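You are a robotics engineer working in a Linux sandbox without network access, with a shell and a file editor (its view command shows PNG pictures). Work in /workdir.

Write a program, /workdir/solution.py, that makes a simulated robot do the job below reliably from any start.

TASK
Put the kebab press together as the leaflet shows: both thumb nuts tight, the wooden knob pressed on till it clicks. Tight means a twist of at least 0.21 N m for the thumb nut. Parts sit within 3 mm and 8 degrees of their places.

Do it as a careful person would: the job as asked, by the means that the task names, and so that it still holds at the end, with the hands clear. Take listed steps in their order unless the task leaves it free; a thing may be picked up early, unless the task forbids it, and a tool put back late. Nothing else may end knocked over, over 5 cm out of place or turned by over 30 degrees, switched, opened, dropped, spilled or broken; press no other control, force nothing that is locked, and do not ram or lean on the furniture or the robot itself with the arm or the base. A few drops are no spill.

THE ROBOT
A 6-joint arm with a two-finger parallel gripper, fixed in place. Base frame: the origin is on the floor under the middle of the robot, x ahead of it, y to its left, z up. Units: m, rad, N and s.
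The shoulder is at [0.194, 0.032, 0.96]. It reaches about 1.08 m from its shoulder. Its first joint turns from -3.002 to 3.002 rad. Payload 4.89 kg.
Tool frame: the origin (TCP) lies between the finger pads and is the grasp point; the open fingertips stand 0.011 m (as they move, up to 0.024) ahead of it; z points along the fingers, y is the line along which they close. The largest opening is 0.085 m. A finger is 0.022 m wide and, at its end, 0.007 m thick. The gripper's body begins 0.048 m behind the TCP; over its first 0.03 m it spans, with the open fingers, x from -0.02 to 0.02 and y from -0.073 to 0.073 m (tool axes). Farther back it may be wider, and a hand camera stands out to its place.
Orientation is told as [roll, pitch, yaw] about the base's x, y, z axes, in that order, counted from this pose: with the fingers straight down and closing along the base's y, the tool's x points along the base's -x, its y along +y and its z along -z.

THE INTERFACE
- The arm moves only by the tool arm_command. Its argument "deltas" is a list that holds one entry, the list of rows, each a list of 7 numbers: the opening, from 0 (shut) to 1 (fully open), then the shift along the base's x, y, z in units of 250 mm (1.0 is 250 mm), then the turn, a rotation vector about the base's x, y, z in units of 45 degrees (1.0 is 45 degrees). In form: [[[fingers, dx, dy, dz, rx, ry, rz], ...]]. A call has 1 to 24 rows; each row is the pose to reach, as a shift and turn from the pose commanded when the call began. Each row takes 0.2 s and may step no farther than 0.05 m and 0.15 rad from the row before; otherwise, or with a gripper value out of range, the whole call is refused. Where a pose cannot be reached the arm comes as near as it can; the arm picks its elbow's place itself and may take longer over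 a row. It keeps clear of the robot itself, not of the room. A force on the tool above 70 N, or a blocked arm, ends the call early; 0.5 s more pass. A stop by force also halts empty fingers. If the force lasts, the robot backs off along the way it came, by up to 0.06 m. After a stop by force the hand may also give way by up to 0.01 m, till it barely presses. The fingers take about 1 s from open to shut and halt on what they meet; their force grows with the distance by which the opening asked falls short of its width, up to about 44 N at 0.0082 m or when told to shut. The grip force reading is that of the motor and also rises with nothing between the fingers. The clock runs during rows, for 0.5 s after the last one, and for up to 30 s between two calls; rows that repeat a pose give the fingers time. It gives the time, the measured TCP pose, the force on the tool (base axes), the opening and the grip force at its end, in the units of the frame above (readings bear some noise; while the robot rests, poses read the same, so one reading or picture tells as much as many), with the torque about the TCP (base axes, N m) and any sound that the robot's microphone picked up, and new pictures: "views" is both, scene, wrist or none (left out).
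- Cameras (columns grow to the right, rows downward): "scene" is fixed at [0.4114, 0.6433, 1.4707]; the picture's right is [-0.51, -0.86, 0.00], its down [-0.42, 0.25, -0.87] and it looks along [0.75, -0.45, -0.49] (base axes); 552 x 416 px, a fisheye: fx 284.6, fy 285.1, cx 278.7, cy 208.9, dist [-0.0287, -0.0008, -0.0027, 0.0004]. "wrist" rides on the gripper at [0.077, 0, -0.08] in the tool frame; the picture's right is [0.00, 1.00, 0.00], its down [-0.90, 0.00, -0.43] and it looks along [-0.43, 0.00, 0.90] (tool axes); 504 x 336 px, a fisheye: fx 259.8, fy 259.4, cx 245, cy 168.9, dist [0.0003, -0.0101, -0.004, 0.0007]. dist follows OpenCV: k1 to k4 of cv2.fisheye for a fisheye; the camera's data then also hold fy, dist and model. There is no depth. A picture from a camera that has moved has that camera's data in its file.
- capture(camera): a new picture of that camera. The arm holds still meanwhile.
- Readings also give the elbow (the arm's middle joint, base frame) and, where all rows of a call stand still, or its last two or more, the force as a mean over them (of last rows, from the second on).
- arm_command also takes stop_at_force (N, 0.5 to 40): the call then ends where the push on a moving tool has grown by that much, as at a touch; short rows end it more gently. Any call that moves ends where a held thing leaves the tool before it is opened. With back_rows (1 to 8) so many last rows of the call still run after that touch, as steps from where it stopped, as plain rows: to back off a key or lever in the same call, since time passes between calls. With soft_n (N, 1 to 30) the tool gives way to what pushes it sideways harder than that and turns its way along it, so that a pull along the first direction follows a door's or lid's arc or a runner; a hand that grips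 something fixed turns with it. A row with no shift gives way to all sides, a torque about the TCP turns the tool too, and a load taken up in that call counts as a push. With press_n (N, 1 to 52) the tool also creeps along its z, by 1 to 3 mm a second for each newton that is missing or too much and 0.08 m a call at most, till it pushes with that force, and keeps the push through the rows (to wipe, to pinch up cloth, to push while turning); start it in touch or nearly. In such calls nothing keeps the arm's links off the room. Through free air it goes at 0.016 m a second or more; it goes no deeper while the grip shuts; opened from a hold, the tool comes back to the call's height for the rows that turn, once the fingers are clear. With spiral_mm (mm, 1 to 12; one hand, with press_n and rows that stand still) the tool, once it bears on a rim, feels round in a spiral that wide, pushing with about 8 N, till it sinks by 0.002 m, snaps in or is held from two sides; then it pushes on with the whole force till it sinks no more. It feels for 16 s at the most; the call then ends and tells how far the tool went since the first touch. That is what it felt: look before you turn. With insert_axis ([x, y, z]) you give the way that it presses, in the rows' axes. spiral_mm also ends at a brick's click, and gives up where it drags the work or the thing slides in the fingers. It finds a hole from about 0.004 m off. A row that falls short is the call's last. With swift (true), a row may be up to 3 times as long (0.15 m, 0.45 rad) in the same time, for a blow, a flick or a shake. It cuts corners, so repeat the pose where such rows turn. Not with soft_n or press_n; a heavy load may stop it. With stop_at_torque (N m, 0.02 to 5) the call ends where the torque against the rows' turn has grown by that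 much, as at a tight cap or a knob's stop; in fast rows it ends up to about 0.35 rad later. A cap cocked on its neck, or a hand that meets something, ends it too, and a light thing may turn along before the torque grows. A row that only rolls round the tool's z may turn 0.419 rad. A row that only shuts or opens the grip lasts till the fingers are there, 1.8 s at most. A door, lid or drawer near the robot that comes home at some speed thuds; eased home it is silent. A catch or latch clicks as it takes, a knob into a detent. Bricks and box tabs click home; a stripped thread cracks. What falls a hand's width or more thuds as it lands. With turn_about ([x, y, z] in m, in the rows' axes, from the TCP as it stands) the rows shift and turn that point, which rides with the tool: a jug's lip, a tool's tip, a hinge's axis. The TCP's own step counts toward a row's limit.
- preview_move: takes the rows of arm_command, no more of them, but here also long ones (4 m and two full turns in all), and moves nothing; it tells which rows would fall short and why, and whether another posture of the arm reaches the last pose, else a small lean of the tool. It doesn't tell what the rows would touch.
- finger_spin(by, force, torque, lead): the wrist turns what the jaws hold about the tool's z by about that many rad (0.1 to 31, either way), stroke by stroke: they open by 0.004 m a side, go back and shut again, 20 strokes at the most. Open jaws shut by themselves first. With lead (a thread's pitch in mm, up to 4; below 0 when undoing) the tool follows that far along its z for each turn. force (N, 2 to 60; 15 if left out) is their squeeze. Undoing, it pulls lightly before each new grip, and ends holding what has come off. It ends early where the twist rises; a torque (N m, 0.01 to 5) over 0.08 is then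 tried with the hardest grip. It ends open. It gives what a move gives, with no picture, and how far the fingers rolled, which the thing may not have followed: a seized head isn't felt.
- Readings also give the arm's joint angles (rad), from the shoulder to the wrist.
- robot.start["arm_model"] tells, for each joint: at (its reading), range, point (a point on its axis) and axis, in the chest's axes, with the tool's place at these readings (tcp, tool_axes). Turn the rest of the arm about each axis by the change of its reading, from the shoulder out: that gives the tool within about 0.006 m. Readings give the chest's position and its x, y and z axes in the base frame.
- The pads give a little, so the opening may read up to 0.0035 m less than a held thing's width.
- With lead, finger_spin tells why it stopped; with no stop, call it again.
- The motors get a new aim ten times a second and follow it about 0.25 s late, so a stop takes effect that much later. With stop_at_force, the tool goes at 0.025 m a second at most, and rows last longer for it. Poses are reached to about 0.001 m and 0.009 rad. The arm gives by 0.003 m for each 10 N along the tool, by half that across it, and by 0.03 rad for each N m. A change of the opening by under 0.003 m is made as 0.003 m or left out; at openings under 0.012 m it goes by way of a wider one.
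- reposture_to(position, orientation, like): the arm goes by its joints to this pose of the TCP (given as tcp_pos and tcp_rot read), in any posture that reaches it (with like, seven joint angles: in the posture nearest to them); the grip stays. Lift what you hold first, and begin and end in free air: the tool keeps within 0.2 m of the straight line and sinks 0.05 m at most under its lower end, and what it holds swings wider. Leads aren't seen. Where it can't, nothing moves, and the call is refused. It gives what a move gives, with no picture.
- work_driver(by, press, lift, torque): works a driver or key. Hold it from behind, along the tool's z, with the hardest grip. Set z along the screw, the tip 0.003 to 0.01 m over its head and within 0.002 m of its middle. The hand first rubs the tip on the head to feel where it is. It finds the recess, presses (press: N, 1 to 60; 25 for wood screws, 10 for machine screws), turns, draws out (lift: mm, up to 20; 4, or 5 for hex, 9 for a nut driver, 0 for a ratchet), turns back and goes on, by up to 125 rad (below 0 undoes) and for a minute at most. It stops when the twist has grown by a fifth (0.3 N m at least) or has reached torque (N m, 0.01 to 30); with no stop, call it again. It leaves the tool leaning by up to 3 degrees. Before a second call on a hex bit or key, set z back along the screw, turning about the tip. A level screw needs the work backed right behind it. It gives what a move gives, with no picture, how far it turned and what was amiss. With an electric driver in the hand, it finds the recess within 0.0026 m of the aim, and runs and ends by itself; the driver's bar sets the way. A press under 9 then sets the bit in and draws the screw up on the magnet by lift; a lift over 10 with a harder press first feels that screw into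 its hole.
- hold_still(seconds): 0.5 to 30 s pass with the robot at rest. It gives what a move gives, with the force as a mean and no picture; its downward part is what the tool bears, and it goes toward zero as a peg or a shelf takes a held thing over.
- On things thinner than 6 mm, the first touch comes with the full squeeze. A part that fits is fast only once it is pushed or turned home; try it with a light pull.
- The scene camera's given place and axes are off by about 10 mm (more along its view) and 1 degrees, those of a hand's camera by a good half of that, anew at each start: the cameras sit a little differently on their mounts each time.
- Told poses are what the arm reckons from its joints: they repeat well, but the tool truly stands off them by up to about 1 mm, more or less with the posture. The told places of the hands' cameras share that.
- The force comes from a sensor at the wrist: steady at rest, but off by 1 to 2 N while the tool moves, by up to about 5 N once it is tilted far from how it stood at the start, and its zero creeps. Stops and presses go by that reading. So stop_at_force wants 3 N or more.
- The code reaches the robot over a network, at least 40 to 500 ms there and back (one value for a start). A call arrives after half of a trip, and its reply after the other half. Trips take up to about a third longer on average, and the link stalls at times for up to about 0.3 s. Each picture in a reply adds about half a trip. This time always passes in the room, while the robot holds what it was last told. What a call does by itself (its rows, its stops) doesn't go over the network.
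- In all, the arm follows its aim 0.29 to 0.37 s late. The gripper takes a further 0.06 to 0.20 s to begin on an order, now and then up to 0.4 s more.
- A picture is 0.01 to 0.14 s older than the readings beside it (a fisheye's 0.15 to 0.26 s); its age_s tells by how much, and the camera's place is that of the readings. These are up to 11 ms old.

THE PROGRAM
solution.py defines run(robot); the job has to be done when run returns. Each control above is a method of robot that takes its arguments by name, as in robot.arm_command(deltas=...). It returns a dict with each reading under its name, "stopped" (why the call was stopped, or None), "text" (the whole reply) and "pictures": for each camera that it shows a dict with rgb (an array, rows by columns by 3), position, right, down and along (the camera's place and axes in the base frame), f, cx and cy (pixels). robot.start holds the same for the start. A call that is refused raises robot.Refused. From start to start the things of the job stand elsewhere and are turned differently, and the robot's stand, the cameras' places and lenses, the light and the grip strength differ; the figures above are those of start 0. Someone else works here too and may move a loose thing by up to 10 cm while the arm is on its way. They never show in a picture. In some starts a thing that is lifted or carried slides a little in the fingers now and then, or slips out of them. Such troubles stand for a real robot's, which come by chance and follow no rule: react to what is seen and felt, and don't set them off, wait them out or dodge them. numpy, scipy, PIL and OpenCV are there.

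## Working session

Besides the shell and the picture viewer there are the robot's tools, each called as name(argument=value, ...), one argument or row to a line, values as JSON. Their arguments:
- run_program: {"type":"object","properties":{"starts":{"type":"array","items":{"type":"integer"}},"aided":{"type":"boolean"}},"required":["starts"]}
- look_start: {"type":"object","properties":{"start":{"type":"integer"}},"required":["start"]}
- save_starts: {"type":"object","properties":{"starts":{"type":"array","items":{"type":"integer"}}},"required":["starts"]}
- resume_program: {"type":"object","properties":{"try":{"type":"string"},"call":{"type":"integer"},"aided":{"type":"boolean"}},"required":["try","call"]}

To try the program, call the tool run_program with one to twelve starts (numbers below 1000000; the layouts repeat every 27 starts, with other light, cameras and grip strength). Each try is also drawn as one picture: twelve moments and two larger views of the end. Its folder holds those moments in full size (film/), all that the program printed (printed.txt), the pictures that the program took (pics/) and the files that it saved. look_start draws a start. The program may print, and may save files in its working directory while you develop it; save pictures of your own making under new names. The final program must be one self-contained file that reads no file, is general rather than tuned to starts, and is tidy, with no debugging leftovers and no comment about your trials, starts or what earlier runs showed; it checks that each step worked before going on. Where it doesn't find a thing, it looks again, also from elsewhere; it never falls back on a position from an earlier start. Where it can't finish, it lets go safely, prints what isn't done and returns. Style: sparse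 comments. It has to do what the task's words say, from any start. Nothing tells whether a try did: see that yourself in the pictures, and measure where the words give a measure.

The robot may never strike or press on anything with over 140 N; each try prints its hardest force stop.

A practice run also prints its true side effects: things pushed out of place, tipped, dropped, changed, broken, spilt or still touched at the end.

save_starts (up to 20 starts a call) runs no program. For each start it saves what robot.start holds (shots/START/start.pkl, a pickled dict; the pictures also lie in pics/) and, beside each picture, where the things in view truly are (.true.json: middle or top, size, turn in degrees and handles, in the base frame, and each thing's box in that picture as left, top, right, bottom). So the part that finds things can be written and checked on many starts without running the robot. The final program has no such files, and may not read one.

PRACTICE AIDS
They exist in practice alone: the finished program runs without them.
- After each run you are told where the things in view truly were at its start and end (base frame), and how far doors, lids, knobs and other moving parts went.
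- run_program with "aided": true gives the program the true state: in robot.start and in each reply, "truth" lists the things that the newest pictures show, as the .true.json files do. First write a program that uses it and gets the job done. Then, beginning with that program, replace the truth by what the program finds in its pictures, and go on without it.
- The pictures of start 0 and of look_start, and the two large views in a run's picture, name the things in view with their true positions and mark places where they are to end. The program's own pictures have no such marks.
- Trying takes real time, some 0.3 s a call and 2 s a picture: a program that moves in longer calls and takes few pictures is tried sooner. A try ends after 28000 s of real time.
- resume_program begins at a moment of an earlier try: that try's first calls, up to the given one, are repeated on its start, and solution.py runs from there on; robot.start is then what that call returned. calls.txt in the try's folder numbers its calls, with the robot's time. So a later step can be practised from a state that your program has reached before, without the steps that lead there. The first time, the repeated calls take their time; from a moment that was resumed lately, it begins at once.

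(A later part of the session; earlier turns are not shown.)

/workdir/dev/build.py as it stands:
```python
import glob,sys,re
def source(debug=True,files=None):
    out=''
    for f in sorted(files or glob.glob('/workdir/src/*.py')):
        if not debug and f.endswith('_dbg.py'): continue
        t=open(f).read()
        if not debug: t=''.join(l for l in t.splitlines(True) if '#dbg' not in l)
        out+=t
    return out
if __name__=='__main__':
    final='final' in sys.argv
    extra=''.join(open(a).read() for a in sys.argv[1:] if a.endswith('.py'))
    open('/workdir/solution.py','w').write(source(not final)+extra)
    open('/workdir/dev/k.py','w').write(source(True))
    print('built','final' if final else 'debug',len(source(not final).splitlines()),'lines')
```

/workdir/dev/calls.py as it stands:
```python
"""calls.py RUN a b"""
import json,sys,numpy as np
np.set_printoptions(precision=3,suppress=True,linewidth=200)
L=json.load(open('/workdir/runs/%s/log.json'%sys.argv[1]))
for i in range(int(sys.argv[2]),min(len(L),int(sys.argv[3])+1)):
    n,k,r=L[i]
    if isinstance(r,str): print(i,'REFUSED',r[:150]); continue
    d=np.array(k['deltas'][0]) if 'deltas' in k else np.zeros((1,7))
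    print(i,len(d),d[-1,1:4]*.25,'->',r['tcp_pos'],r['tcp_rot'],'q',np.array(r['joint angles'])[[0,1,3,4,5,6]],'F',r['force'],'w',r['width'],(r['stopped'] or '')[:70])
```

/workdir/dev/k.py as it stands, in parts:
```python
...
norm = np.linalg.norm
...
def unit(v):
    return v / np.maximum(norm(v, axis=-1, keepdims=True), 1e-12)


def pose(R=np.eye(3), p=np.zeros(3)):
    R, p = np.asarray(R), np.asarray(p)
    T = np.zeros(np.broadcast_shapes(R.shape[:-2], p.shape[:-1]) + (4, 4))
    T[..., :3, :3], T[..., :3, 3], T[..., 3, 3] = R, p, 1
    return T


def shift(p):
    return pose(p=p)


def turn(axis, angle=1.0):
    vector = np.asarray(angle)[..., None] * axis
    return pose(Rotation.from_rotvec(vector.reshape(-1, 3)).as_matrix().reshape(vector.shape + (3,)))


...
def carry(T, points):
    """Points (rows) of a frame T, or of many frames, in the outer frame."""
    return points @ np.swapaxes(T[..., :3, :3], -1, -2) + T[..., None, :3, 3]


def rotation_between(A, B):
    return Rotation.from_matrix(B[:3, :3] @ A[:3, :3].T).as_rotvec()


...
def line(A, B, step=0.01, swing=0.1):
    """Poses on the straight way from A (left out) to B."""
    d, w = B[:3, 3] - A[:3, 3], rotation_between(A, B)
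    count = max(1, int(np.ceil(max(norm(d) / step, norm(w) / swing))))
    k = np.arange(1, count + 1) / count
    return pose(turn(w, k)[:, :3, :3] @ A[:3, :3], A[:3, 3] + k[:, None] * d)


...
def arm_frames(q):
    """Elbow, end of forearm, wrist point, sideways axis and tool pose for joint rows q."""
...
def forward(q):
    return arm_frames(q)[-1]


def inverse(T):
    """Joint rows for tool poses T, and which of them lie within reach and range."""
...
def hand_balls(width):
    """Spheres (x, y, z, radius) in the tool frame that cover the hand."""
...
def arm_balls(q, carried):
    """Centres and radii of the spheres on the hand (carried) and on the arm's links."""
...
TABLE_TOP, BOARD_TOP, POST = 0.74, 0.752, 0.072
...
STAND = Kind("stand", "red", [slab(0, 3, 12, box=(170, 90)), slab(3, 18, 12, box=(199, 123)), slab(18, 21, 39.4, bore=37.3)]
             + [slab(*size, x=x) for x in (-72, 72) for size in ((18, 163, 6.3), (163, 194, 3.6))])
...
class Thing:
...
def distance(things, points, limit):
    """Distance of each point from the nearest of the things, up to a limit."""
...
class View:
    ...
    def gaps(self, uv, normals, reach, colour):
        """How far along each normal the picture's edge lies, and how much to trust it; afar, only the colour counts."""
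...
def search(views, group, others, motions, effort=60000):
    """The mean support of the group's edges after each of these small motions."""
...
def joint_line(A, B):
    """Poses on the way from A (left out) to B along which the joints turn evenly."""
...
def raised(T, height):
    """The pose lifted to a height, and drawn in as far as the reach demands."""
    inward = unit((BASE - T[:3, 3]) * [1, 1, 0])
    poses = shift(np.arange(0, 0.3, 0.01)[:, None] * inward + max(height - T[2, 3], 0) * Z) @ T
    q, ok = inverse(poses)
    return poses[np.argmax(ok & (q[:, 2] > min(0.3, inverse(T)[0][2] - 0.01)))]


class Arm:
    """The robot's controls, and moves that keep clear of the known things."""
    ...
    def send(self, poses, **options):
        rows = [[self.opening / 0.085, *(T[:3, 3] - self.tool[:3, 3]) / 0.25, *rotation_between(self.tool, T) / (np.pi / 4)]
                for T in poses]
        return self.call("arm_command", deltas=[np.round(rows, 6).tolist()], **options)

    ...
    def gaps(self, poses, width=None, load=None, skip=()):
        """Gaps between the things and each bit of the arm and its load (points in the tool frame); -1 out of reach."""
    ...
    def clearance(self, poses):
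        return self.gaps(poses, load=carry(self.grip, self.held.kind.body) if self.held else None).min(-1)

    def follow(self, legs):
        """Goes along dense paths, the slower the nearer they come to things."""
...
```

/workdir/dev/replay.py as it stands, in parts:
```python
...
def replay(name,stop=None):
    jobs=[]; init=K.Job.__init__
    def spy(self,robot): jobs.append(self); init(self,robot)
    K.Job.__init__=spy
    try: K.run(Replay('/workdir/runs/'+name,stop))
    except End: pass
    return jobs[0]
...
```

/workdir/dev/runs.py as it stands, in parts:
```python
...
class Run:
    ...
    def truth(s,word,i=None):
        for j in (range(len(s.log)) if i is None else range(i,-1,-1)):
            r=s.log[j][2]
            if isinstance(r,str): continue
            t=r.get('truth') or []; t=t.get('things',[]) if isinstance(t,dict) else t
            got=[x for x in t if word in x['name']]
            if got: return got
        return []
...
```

View /workdir/tmp/m.png

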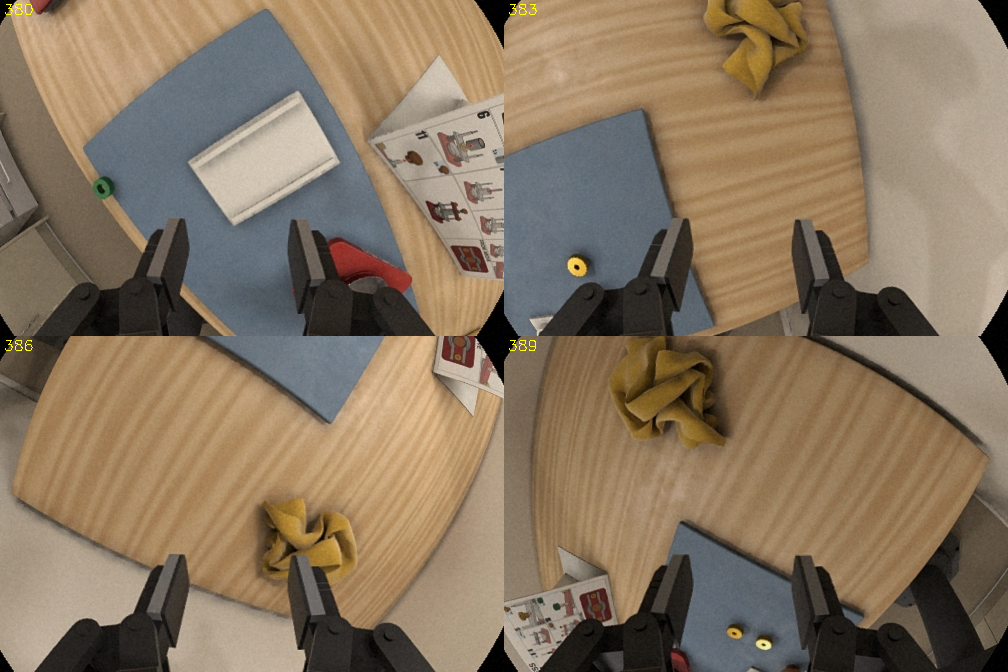

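```bash
cd /workdir/dev && export OMP_NUM_THREADS=1 OPENBLAS_NUM_THREADS=1 && python3 - <<'E'
import json
L=json.load(open('/workdir/runs/018_start14/log.json')); print([l for l in L[217][2]['text'].split('\n') if 'reach' in l or 'command' in l])
import glob,re,collections
for d in sorted(glob.glob('/workdir/runs/01[678]_start*/log.json')):
    for i,(n,k,r) in enumerate(json.load(open(d))):
        if not isinstance(r,str) and 'text' in r:
            for l in r['text'].split('\n'):
                if re.search('out of reach|leant|short by',l): print(d[14:25],i,r['joint angles'],l[:170])
E
cat > probe.py <<'E'


def run(robot):
    arm = Arm(robot)
    q0 = inverse(arm.tool)[0]
    print("q0", q0)
    def preview(q):
        T = forward(np.array(q))
        row = [1, *(T[:3, 3] - arm.tool[:3, 3]) / 0.25, *rotation_between(arm.tool, T) / (np.pi / 4)]
        r = robot.preview_move(deltas=[[[float(v) for v in row]]])
        print(np.round(q, 2), r["text"][:230].replace("\n", " | "))
    for q in ([-1.824, .456, 1.787, 2.33, 1.77, .2], [-1.95, .456, 1.787, 2.33, 1.77, 1.03], [-2.2, .456, 1.787, 2.33, 1.77, 1.03],
              [-1.824, .419, 1.86, 2.41, 1.6, 1.03], [-1.824, .419, 1.86, 2.41, 1.6, 0.2], [-1.824, .419, 1.86, 2.41, 1.4, 0.2],
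              [-1.5, .419, 1.86, 2.41, 1.6, 0.2], [-1.95, .419, 1.86, 2.41, 1.55, 0.2], [-1.95, .3, 1.6, 1.9, 1.55, 0.2], [-1.95, .7, 1.2, 1.9, 1.55, 0.2]):
        preview(q)
E
python3 build.py probe.py
```

```text
["out of reach, approached as far as the arm can: row 1 (row 1: the arm would meet the robot's body; short by 0.036 m and 0.0 rad)"]
016_start5/ 203 [-0.489, 0.567, 0.0, 1.279, 1.845, 1.529, 3.061] out of reach, approached as far as the arm can: row 11 (row 11: joint 6 at its end (1 is at the shoulder); short by 0.002 m and 0.122 rad)
018_start14 216 [-1.902, 0.419, 0.0, 1.859, 2.412, 1.614, 0.328] out of reach, approached as far as the arm can: row 6 (row 6: the arm would meet the robot's body; short by 0.002 m and 0.122 rad)
018_start14 217 [-1.902, 0.419, 0.0, 1.859, 2.412, 1.614, 0.328] out of reach, approached as far as the arm can: row 1 (row 1: the arm would meet the robot's body; short by 0.036 m and 0.0 rad)
018_start14 218 [-1.902, 0.419, 0.0, 1.859, 2.412, 1.614, 0.328] out of reach, approached as far as the arm can: row 1 (row 1: the arm would meet the robot's body; short by 0.04 m and 0.0 rad)
018_start14 219 [-1.902, 0.419, 0.0, 1.859, 2.412, 1.614, 0.328] out of reach, approached as far as the arm can: row 1 (row 1: the arm would meet the robot's body; short by 0.04 m and 0.0 rad)
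018_start14 220 [-1.902, 0.419, 0.0, 1.859, 2.412, 1.614, 0.328] out of reach, approached as far as the arm can: row 1 (row 1: the arm would meet the robot's body; short by 0.04 m and 0.0 rad)
018_start16 325 [-1.407, 0.871, 0.0, 0.73, 1.625, 1.323, 0.761] the forearm leant on something, up to 36 N
018_start16 391 [-1.414, 0.913, 0.0, 0.625, 1.578, 1.353, 0.164] the forearm leant on something, up to 47 N
018_start16 392 [-1.414, 0.909, 0.0, 0.6, 1.552, 1.353, 0.162] the forearm leant on something, up to 28 N
018_start16 393 [-1.415, 0.908, 0.0, 0.576, 1.525, 1.353, 0.161] the forearm leant on something, up to 24 N
018_start16 394 [-1.415, 0.908, 0.0, 0.555, 1.503, 1.353, 0.161] the forearm leant on something, up to 37 N
018_start16 395 [-1.417, 0.908, 0.0, 0.543, 1.491, 1.353, 0.159] the forearm leant on something, up to 38 N
018_start16 396 [-1.421, 0.911, 0.0, 0.492, 1.442, 1.353, 0.155] the forearm leant on something, up to 56 N
018_start16 397 [-1.408, 0.888, 0.0, 0.511, 1.438, 1.353, 0.166] the forearm leant on something, up to 31 N
018_start17 169 [-0.368, 1.396, 0.0, 0.321, 2.007, 1.119, -1.112] the forearm leant on something, up to 58 N
018_start17 170 [-0.393, 1.253, 0.0, 0.499, 2.032, 1.112, -1.138] the forearm leant on something, up to 11 N
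018_start17 226 [-0.367, 1.393, 0.0, 0.347, 2.033, 1.117, -1.1] the forearm leant on something, up to 30 N
018_start17 227 [-0.368, 1.396, 0.0, 0.339, 2.025, 1.117, -1.101] the forearm leant on something, up to 38 N
018_start17 228 [-0.368, 1.396, 0.0, 0.34, 2.025, 1.117, -1.101] the forearm leant on something, up to 4 N
018_start17 229 [-0.367, 1.374, 0.0, 0.323, 1.986, 1.119, -1.101] the forearm leant on something, up to 4 N
built debug 1535 lines
```

resume_program(
  try="018_start14",
  call=215,
)

```text
start 14: the program ran to its end; ended at 728 s after 10 calls; force stops 0; side effects: none; picture: runs/019_start14/film.png
truly, at the start (base frame, m): press stand middle [0.355, -0.569, 0.849], turned -134.0 degrees; steel dish middle [0.183, -0.483, 0.764], turned -142.0 degrees; black spacer middle [0.483, -0.198, 0.781], turned 91.0 degrees; black spacer middle [0.484, -0.562, 0.781], turned 141.0 degrees; wide yoke middle [0.585, -0.429, 0.772], turned -134.0 degrees; brass nozzle middle [0.15, -0.594, 0.78], turned -134.0 degrees; steel barrel middle [0.338, -0.783, 0.789], turned -124.0 degrees; white piston middle [0.27, -0.733, 0.814], turned 172.0 degrees; red crossbar middle [0.517, -0.364, 0.773], turned -134.0 degrees; green collar middle [0.391, -0.332, 0.76], turned 29.0 degrees; thumb nut middle [0.124, -0.725, 0.76], turned 72.0 degrees; thumb nut middle [0.268, -0.841, 0.76], turned -160.0 degrees; wooden knob middle [0.014, -0.831, 0.77], turned -48.0 degrees; blue prep board middle [0.333, -0.548, 0.746], turned -134.0 degrees; white nozzle holder middle [0.15, -0.594, 0.765], turned -134.0 degrees; white plate rest middle [0.553, -0.398, 0.759], turned -134.0 degrees
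truly, at the end (base frame, m): press stand middle [0.355, -0.569, 0.849], turned -134.0 degrees; steel dish middle [0.337, -0.445, 0.772], turned 46.0 degrees; black spacer middle [0.483, -0.198, 0.781], turned 91.0 degrees; black spacer middle [0.484, -0.562, 0.781], turned 141.0 degrees; wide yoke middle [0.585, -0.429, 0.772], turned -134.0 degrees; brass nozzle middle [0.15, -0.594, 0.78], turned -134.0 degrees; steel barrel middle [0.338, -0.783, 0.789], turned -124.0 degrees; white piston middle [0.27, -0.733, 0.814], turned 172.0 degrees; red crossbar middle [0.517, -0.364, 0.773], turned -134.0 degrees; green collar middle [0.391, -0.332, 0.76], turned 29.0 degrees; thumb nut middle [0.124, -0.725, 0.76], turned 72.0 degrees; wooden knob middle [0.014, -0.831, 0.77], turned -48.0 degrees; white nozzle holder middle [0.15, -0.594, 0.765], turned -134.0 degrees; blue prep board middle [0.333, -0.548, 0.746], turned -134.0 degrees
q0 [-1.82421537  0.45556193  1.78686028  2.33227428  1.77123119  1.03347958]
[-1.82  0.46  1.79  2.33  1.77  0.2 ] every row is in reach
[-1.95  0.46  1.79  2.33  1.77  1.03] would fall short: row 1 (row 1: the arm would meet the robot's body; short by 0.021 m and 0.035 rad; no clear posture reaches the last pose from here; it does with the tool turned by [0.244, 0.035, -0.052] rad about the base axes)
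[-2.2   0.46  1.79  2.33  1.77  1.03] would fall short: row 1 (row 1: the arm would meet the robot's body; short by 0.179 m and 0.297 rad; no clear posture reaches the last pose from here)
[-1.82  0.42  1.86  2.41  1.6   1.03] every row is in reach
[-1.82  0.42  1.86  2.41  1.6   0.2 ] every row is in reach
[-1.82  0.42  1.86  2.41  1.4   0.2 ] every row is in reach
[-1.5   0.42  1.86  2.41  1.6   0.2 ] every row is in reach
[-1.95  0.42  1.86  2.41  1.55  0.2 ] would fall short: row 1 (row 1: the arm would meet the robot's body; short by 0.008 m and 0.244 rad; no clear posture reaches the last pose from here; it does with the tool turned by [0.14, 0.209, -0.035] rad about the base axes)
[-1.95  0.3   1.6   1.9   1.55  0.2 ] would fall short: row 1 (row 1: the arm would meet the robot's body; short by 0.062 m and 0.349 rad; no clear posture reaches the last pose from here; it does with the tool turned by [0.14, 0.227, 0.0] rad about the base axes)
[-1.95  0.7   1.2   1.9   1.55  0.2 ] every row is in reach
```

```bash
cd /workdir/dev && cat > probe.py <<'E'


def run(robot):
    arm = Arm(robot)
    def preview(q):
        rows = []
        q0 = inverse(arm.tool)[0]
        way = [q0, [q0[0], .7, 1.2, 1.9, 1.57, 0], [q[0] / 2 + q0[0] / 2, .7, 1.2, 1.9, 1.57, 0], [q[0], .7, 1.2, 1.9, 1.57, 0], q]
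        pts = [np.array(a) + k * (np.array(b) - a) for a, b in zip(way, way[1:]) for k in (0.34, 0.67, 1)]
        for p in pts:
            T = forward(p)
            rows.append([1., *(T[:3, 3] - arm.tool[:3, 3]) / 0.25, *rotation_between(arm.tool, T) / (np.pi / 4)])
        try:
            t = robot.preview_move(deltas=[np.array(rows).tolist()])["text"]
        except robot.Refused as e:
            return "R"
        return "." if "every row" in t else "B" if "body" in t else "?"
    for q2 in (0.6, 0.45, 0.3, 0.15, 0, -0.15, -0.3, -0.5):
        print("%5.2f" % q2, "".join(preview([q1, q2, 1.75 - q2, 1.75, 1.57, 0]) for q1 in np.arange(-2.1, 1.9, 0.15)))
E
python3 build.py probe.py
```

```text
built debug 1535 lines
```

resume_program(
  try="018_start14",
  call=215,
)

```text
start 14: the program ran to its end; ended at 774 s after 216 calls; force stops 0; side effects: none; picture: runs/020_start14/film.png
truly, at the start (base frame, m): press stand middle [0.355, -0.569, 0.849], turned -134.0 degrees; steel dish middle [0.183, -0.483, 0.764], turned -142.0 degrees; black spacer middle [0.483, -0.198, 0.781], turned 91.0 degrees; black spacer middle [0.484, -0.562, 0.781], turned 141.0 degrees; wide yoke middle [0.585, -0.429, 0.772], turned -134.0 degrees; brass nozzle middle [0.15, -0.594, 0.78], turned -134.0 degrees; steel barrel middle [0.338, -0.783, 0.789], turned -124.0 degrees; white piston middle [0.27, -0.733, 0.814], turned 172.0 degrees; red crossbar middle [0.517, -0.364, 0.773], turned -134.0 degrees; green collar middle [0.391, -0.332, 0.76], turned 29.0 degrees; thumb nut middle [0.124, -0.725, 0.76], turned 72.0 degrees; thumb nut middle [0.268, -0.841, 0.76], turned -160.0 degrees; wooden knob middle [0.014, -0.831, 0.77], turned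 -48.0 degrees; blue prep board middle [0.333, -0.548, 0.746], turned -134.0 degrees; white nozzle holder middle [0.15, -0.594, 0.765], turned -134.0 degrees; white plate rest middle [0.553, -0.398, 0.759], turned -134.0 degrees
truly, at the end (base frame, m): press stand middle [0.355, -0.569, 0.849], turned -134.0 degrees; steel dish middle [0.337, -0.445, 0.772], turned 46.0 degrees; black spacer middle [0.483, -0.198, 0.781], turned 91.0 degrees; black spacer middle [0.484, -0.562, 0.781], turned 141.0 degrees; wide yoke middle [0.585, -0.429, 0.772], turned -134.0 degrees; brass nozzle middle [0.15, -0.594, 0.78], turned -134.0 degrees; steel barrel middle [0.338, -0.783, 0.789], turned -124.0 degrees; white piston middle [0.27, -0.733, 0.814], turned 172.0 degrees; red crossbar middle [0.517, -0.364, 0.773], turned -134.0 degrees; green collar middle [0.391, -0.332, 0.76], turned 29.0 degrees; thumb nut middle [0.124, -0.725, 0.76], turned 72.0 degrees; wooden knob middle [0.014, -0.831, 0.77], turned -48.0 degrees; white nozzle holder middle [0.15, -0.594, 0.765], turned -134.0 degrees; blue prep board middle [0.333, -0.548, 0.746], turned -134.0 degrees
 0.60 B...............???????????
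 0.45 BB..............???????????
 0.30 BB..............???????????
 0.15 BB..............???????????
 0.00 BB..............???????????
-0.15 BB..............???????????
-0.30 BB..............???????????
-0.50 BB..............???????????
```

```bash
cd /workdir/dev && export OMP_NUM_THREADS=1 OPENBLAS_NUM_THREADS=1 && cat > t12.py <<'E'
from replay import *
import io,contextlib
go=K.Arm.go; keep={}
def spy(self,goal):
    try: return go(self,goal)
    except K.Trouble as t:
        if 'no free' in str(t): keep['goal']=goal; raise End
        raise
K.Arm.go=spy
with contextlib.redirect_stdout(io.StringIO()) as f: J=replay(sys.argv[1],int(sys.argv[2]))
print([l for l in f.getvalue().split('\n') if 'DIV' in l])
goal=keep['goal']; start=J.tool
print(inverse(start),inverse(goal),start[:3,3],goal[:3,3],J.clearance([start,goal]))
ends=J.clearance([start,goal])
for h in (0,.85,.9,.96,1.02,1.07,1.12):
    up,over=raised(start,h),raised(goal,h)
    legs=[line(start,up,.005,.04),joint_line(up,over),line(over,goal,.005,.04)]; path=np.concatenate(legs)
    off=[norm(path[:,:3,3]-T[:3,3],axis=1) for T in (start,goal)]
    needed=np.minimum(np.minimum(ends[0]+.15*off[0],ends[1]+.15*off[1])-.004,.025)
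    c=J.clearance(path); i=np.argmin(c-needed); things=J.things; who=[]
    for t in things:
        J.things=[t]; g=J.gaps(path[i:i+1],load=carry(J.grip,J.held.kind.body))[0]
        if g.min()<needed[i]: who.append((t.kind.name,int(g.argmin()),len(g)))
    J.things=things
    print(h,[len(l) for l in legs],i,path[i][:3,3],c[i].round(4),needed[i].round(4),who[:3])
E
(python3 t12.py 018_start14 76 > /tmp/a.txt & python3 t12.py 018_start16 176 >/tmp/b.txt; wait); cat /tmp/a.txt /tmp/b.txt; python3 - <<'E'
import pickle,numpy as np
print([round(pickle.load(open('/workdir/shots/%d/start.pkl'%s,'rb'))['joint angles'][0],2) for s in range(27)])
E
```

```text
[]
(array([-1.6052,  0.624 ,  1.539 ,  1.7019,  1.3421, -1.157 ]), np.True_) (array([-1.3528,  0.897 ,  1.0725,  1.4678,  1.4749, -1.398 ]), np.True_) [ 0.2295 -0.5645  0.8307] [ 0.3573 -0.6156  0.8139] [0.0336 0.0123]
0 [1, 140, 1] 90 [ 0.3076 -0.6043  0.8212] -0.0259 0.016 [('stand', 33, 564)]
0.85 [4, 141, 8] 94 [ 0.308  -0.6046  0.8511] -0.023 0.0177 [('stand', 33, 564)]
0.9 [14, 144, 18] 92 [ 0.2952 -0.6003  0.9019] -0.009 0.0247 [('stand', 5, 564)]
0.96 [26, 149, 30] 131 [ 0.317  -0.6077  0.9624] 0.0075 0.025 [('stand', 8, 564)]
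1.02 [38, 157, 42] 214 [ 0.3573 -0.6156  0.9218] 0.0203 0.0245 [('stand', 192, 564)]
1.07 [48, 170, 52] 247 [ 0.3573 -0.6156  0.9222] 0.0203 0.0246 [('stand', 192, 564)]
1.12 [58, 176, 62] 273 [ 0.3558 -0.6124  0.9225] 0.019 0.0246 [('stand', 510, 564)]
[]
(array([-1.0043,  0.7489,  1.078 ,  1.8209,  1.5667, -1.2573]), np.True_) (array([-0.6199,  0.7992,  0.6695,  1.4687,  1.5708, -1.3527]), np.True_) [ 0.5856 -0.5748  0.9296] [ 0.7846 -0.3525  1.0545] [0.0499 0.012 ]
0 [1, 118, 1] 84 [ 0.7394 -0.4284  1.0183] -0.0055 0.0223 [('stand', 102, 453)]
0.85 [1, 118, 1] 84 [ 0.7394 -0.4284  1.0183] -0.0055 0.0223 [('stand', 102, 453)]
0.9 [1, 118, 1] 84 [ 0.7394 -0.4284  1.0183] -0.0055 0.0223 [('stand', 102, 453)]
0.96 [7, 113, 1] 89 [ 0.7422 -0.4217  1.0295] -0.006 0.0208 [('stand', 163, 453)]
1.02 [19, 98, 1] 18 [ 0.5856 -0.5748  1.02  ] -0.0265 0.025 [('scene camera', 445, 453)]
1.07 [29, 88, 4] 19 [ 0.5856 -0.5748  1.0264] -0.0268 0.025 [('scene camera', 445, 453)]
1.12 [39, 99, 14] 31 [ 0.5856 -0.5748  1.0858] -0.0268 0.025 [('scene camera', 445, 453)]
[-1.34, 0.64, -1.4, 0.24, -0.02, 0.33, -1.31, -1.66, 0.33, -0.47, -0.98, -0.94, -1.5, -1.24, -1.35, -1.38, -0.61, -1.34, -0.9, 0.04, -0.25, -0.09, 0.18, -0.43, 0.07, -1.07, -0.45]
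```

```bash
cd /workdir/dev && cat > probe.py <<'E'


def run(robot):
    arm = Arm(robot)
    cam = np.array(robot.start["pictures"]["scene"]["position"])
    R = arm.tool[:3, :3]
    arm.follow([line(arm.tool, pose(R, [arm.tool[0, 3], arm.tool[1, 3], 1.06]))])
    arm.follow([line(arm.tool, pose(R, [cam[0] + 0.17, cam[1] + 0.17, 1.06]))])
    for k in np.arange(0.16, -0.001, -0.02):
        r = arm.send(line(arm.tool, pose(R, [cam[0] + k, cam[1] + k, 1.06]), 0.004), stop_at_force=6)
        print(round(k, 2), r["tcp_pos"], r["force"], r["stopped"], [l for l in r["text"].split("\n") if "reach" in l or "leant" in l])
        if r["stopped"]:
            break
E
python3 build.py probe.py
```

```text
built debug 1535 lines
```

run_program(
  starts=[16],
  aided=true,
)

```text
start 16: the program ran to its end; ended at 23 s after 11 calls; force stops 0; side effects: none; picture: runs/021_start16/film.png
truly, at the start (base frame, m): press stand middle [0.785, -0.353, 0.849], turned 72.0 degrees; steel dish middle [0.623, -0.215, 0.764], turned 122.0 degrees; black spacer middle [0.895, 0.002, 0.781], turned -59.0 degrees; black spacer middle [0.809, -0.121, 0.781], turned -179.0 degrees; wide yoke middle [0.99, -0.184, 0.772], turned -135.0 degrees; brass nozzle middle [0.551, -0.337, 0.78], turned -135.0 degrees; steel barrel middle [0.629, -0.47, 0.789], turned -47.0 degrees; white piston middle [0.585, -0.574, 0.814], turned 44.0 degrees; red crossbar middle [0.923, -0.116, 0.773], turned -135.0 degrees; green collar middle [0.871, 0.075, 0.76], turned -55.0 degrees; thumb nut middle [0.493, -0.462, 0.76], turned -103.0 degrees; thumb nut middle [0.537, -0.497, 0.76], turned -122.0 degrees; wooden knob middle [0.466, -0.363, 0.77], turned -90.0 degrees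; white nozzle holder middle [0.551, -0.337, 0.765], turned -135.0 degrees; blue prep board middle [0.735, -0.296, 0.746], turned -135.0 degrees; white plate rest middle [0.958, -0.152, 0.759], turned -135.0 degrees
truly, at the end (base frame, m): press stand middle [0.785, -0.353, 0.849], turned 72.0 degrees; steel dish middle [0.623, -0.215, 0.764], turned 122.0 degrees; black spacer middle [0.895, 0.002, 0.781], turned -59.0 degrees; black spacer middle [0.809, -0.121, 0.781], turned -179.0 degrees; brass nozzle middle [0.551, -0.337, 0.78], turned -135.0 degrees; steel barrel middle [0.629, -0.47, 0.789], turned -47.0 degrees; white piston middle [0.585, -0.574, 0.814], turned 44.0 degrees; red crossbar middle [0.923, -0.116, 0.773], turned -135.0 degrees; green collar middle [0.871, 0.075, 0.76], turned -55.0 degrees; thumb nut middle [0.493, -0.462, 0.76], turned -103.0 degrees; thumb nut middle [0.537, -0.497, 0.76], turned -122.0 degrees; wooden knob middle [0.466, -0.363, 0.77], turned -90.0 degrees; yellow napkin middle [0.49, -0.905, 0.758], its own corners [[0.451, -0.9, 0.741], [0.434, -0.799, 0.753], [0.522, -0.978, 0.758], [0.512, -1.02, 0.741]], 20% lying open; white nozzle holder middle [0.551, -0.337, 0.765], turned -135.0 degrees
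0.16 [0.5696, -0.4795, 1.0603] [-0.5, 0.3, -0.3] None []
0.14 [0.551, -0.4987, 1.0597] [0.0, 0.3, -0.6] None []
0.12 [0.5302, -0.5193, 1.0603] [-0.1, 0.3, 0.1] None []
0.1 [0.51, -0.5394, 1.0598] [0.1, 0.1, 0.0] None []
0.08 [0.4906, -0.5587, 1.06] [-0.1, 0.2, 0.1] None []
0.06 [0.4702, -0.5797, 1.0601] [0.3, 0.4, -0.2] None []
0.04 [0.4506, -0.5988, 1.0596] [0.1, 0.0, 0.1] None []
0.02 [0.4302, -0.6191, 1.0601] [-0.4, 0.1, 0.4] None []
0.0 [0.4098, -0.6391, 1.0598] [-0.1, 0.3, -0.3] None []
```

```bash
cd /workdir/dev && export OMP_NUM_THREADS=1 OPENBLAS_NUM_THREADS=1 && python3 calls.py 018_start17 166 170; python3 calls.py 018_start17 224 229; cat > t13.py <<'E'
from runs import *
R=Run('018_start17')
for i in (168,169,170,225,226,227,229):
    r=R.log[i][2]; q=np.array(r['joint angles'])[[0,1,3,4,5,6]]
    t=R.truth('stand',i)[0]; S=Thing(STAND,shift([*t['centre'][:2],BOARD_TOP])@turn(Z,np.radians(t['yaw'])))
    e,f,w,left,T=arm_frames(q); out=[]
    for x in (-POST,POST):
        tip=carry(S.pose,np.array([[x,0,.194]]))[0]; a=unit(f-e); s=(tip-e)@a; d=tip-e-s*a
        out.append('along %.3f side %.3f up %.3f |%.3f|'%(s,d@left,d@np.cross(a,left),norm(d)))
    c,rad=arm_balls(q,hand_balls(.07)); g=distance([S],c,1.)-rad
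    print(i,t['centre'],t['yaw'],out,g.min().round(4),g.argmin()-len(g))
E
python3 t13.py; python3 - <<'E'
import pickle
print(pickle.load(open('/workdir/shots/17/start.pkl','rb'))['arm_model'])
E
ls ../runs/018_start17/film
```

```text
166 19 [ 0.179  0.178 -0.117] -> [1.0248, -0.1382, 0.8292] [-0.066, -0.522, 0.815] q [-0.393  1.269  0.494  2.03   1.114 -1.127] F [-1.9, -0.1, 0.3] w 0.072 
167 2 [0. 0. 0.] -> [1.0248, -0.1382, 0.8295] [-0.066, -0.522, 0.815] q [-0.393  1.269  0.492  2.03   1.114 -1.127] F [-1.9, 0.0, 0.4] w 0.072 
168 2 [ 0.006  0.005 -0.013] -> [1.0314, -0.1326, 0.8161] [-0.066, -0.522, 0.815] q [-0.384  1.307  0.449  2.028  1.117 -1.117] F [-2.2, -0.2, 0.1] w 0.072 
169 9 [ 0.013  0.011 -0.03 ] -> [1.0458, -0.1229, 0.7974] [-0.084, -0.525, 0.833] q [-0.368  1.396  0.321  2.007  1.119 -1.112] F [-1.8, 0.1, 0.0] w 0.072 stopped in row 9: the arm was blocked (forearm on something outside); 
170 6 [-0.02  -0.016  0.043] -> [1.0257, -0.1394, 0.8409] [-0.084, -0.527, 0.833] q [-0.393  1.253  0.499  2.032  1.112 -1.138] F [-2.1, 0.3, 0.0] w 0.072 
224 2 [0. 0. 0.] -> [1.0251, -0.1379, 0.8292] [-0.066, -0.52, 0.824] q [-0.391  1.272  0.483  2.019  1.112 -1.136] F [-2.3, 0.4, 0.2] w 0.0724 
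225 2 [ 0.006  0.005 -0.013] -> [1.0311, -0.1324, 0.8163] [-0.066, -0.52, 0.815] q [-0.382  1.306  0.45   2.028  1.117 -1.117] F [-2.0, -0.2, 0.3] w 0.0724 
226 9 [ 0.014  0.011 -0.03 ] -> [1.0451, -0.1206, 0.7913] [-0.08, -0.53, 0.823] q [-0.367  1.393  0.347  2.033  1.117 -1.1  ] F [-2.1, 0.0, 0.3] w 0.0724 
227 4 [0. 0. 0.] -> [1.0451, -0.1224, 0.7896] [-0.073, -0.527, 0.82] q [-0.368  1.396  0.339  2.025  1.117 -1.101] F [-1.7, 0.0, 0.2] w 0.0583 stopped in row 1: the arm was blocked; the commanded pose is now the m
228 2 [0. 0. 0.] -> [1.045, -0.1223, 0.7896] [-0.073, -0.529, 0.82] q [-0.368  1.396  0.34   2.025  1.117 -1.101] F [-2.7, -0.2, 0.2] w 0.0583 
229 6 [0.    0.    0.025] -> [1.0455, -0.122, 0.8136] [-0.073, -0.527, 0.82] q [-0.367  1.374  0.323  1.986  1.119 -1.101] F [-2.0, 0.0, -3.1] w 0.0583 
168 [0.827, -0.253, 0.849] 118.0 ['along 0.466 side 0.006 up -0.040 |0.040|', 'along 0.358 side 0.099 up -0.060 |0.116|'] 0.0217 -4
169 [0.822, -0.265, 0.849] 126.0 ['along 0.456 side -0.012 up -0.022 |0.025|', 'along 0.337 side 0.066 up -0.039 |0.077|'] 0.0207 -6
170 [0.822, -0.265, 0.849] 126.0 ['along 0.482 side 0.009 up -0.061 |0.062|', 'along 0.361 side 0.085 up -0.083 |0.119|'] 0.0441 -5
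225 [0.818, -0.266, 0.849] 124.0 ['along 0.467 side -0.005 up -0.040 |0.040|', 'along 0.350 side 0.076 up -0.062 |0.098|'] 0.029 -6
226 [0.818, -0.269, 0.85] 125.0 ['along 0.454 side -0.019 up -0.013 |0.023|', 'along 0.336 side 0.061 up -0.033 |0.069|'] 0.0162 -8
227 [0.814, -0.276, 0.849] 130.0 ['along 0.456 side -0.021 up -0.014 |0.025|', 'along 0.331 side 0.049 up -0.034 |0.059|'] 0.0151 -11
229 [0.814, -0.276, 0.849] 130.0 ['along 0.458 side -0.022 up -0.040 |0.045|', 'along 0.333 side 0.048 up -0.056 |0.073|'] 0.0295 -10
{'at': [-1.3364, 0.13858, 0.0, 1.69157, 1.8305, 1.57045, -1.33605], 'range': [[-2.96706, 2.96706], [-1.65806, 1.95477], [0.0, 0.0], [0.03491, 2.86234], [-1.15192, 4.76475], [-2.96706, 2.96706], [-3.05433, 3.05433]], 'point': [[0.06, 0.0, 0.0], [0.1942, 0.032, 0.0], [0.1942, 0.032, 0.0], [0.0804, -0.0555, 0.4209], [0.1684, -0.424, 0.3204], [0.292, -0.3945, 0.3204], [0.3152, -0.4918, 0.2204]], 'axis': [[0.0, 0.0, 1.0], [0.9727, 0.2322, 0.0], [0.0, 0.0, 0.0], [0.9727, 0.2322, 0.0], [-0.9727, -0.2322, 0.0], [-0.2322, 0.9727, -0.0004], [0.0004, -0.0003, -1.0]], 'slides': [False, False, False, False, False, False, False], 'tcp': [0.3153, -0.4918, 0.0784], 'tool_axes': [[-1.0, 0.0004, -0.0004], [0.0004, 1.0, -0.0003], [0.0004, -0.0003, -1.0]]}
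00_0s.png
01_46s.png
02_132s.png
03_193s.png
04_282s.png
05_396s.png
06_615s.png
07_865s.png
08_1075s.png
09_1262s.png
10_1565s.png
11_1822s.png
```

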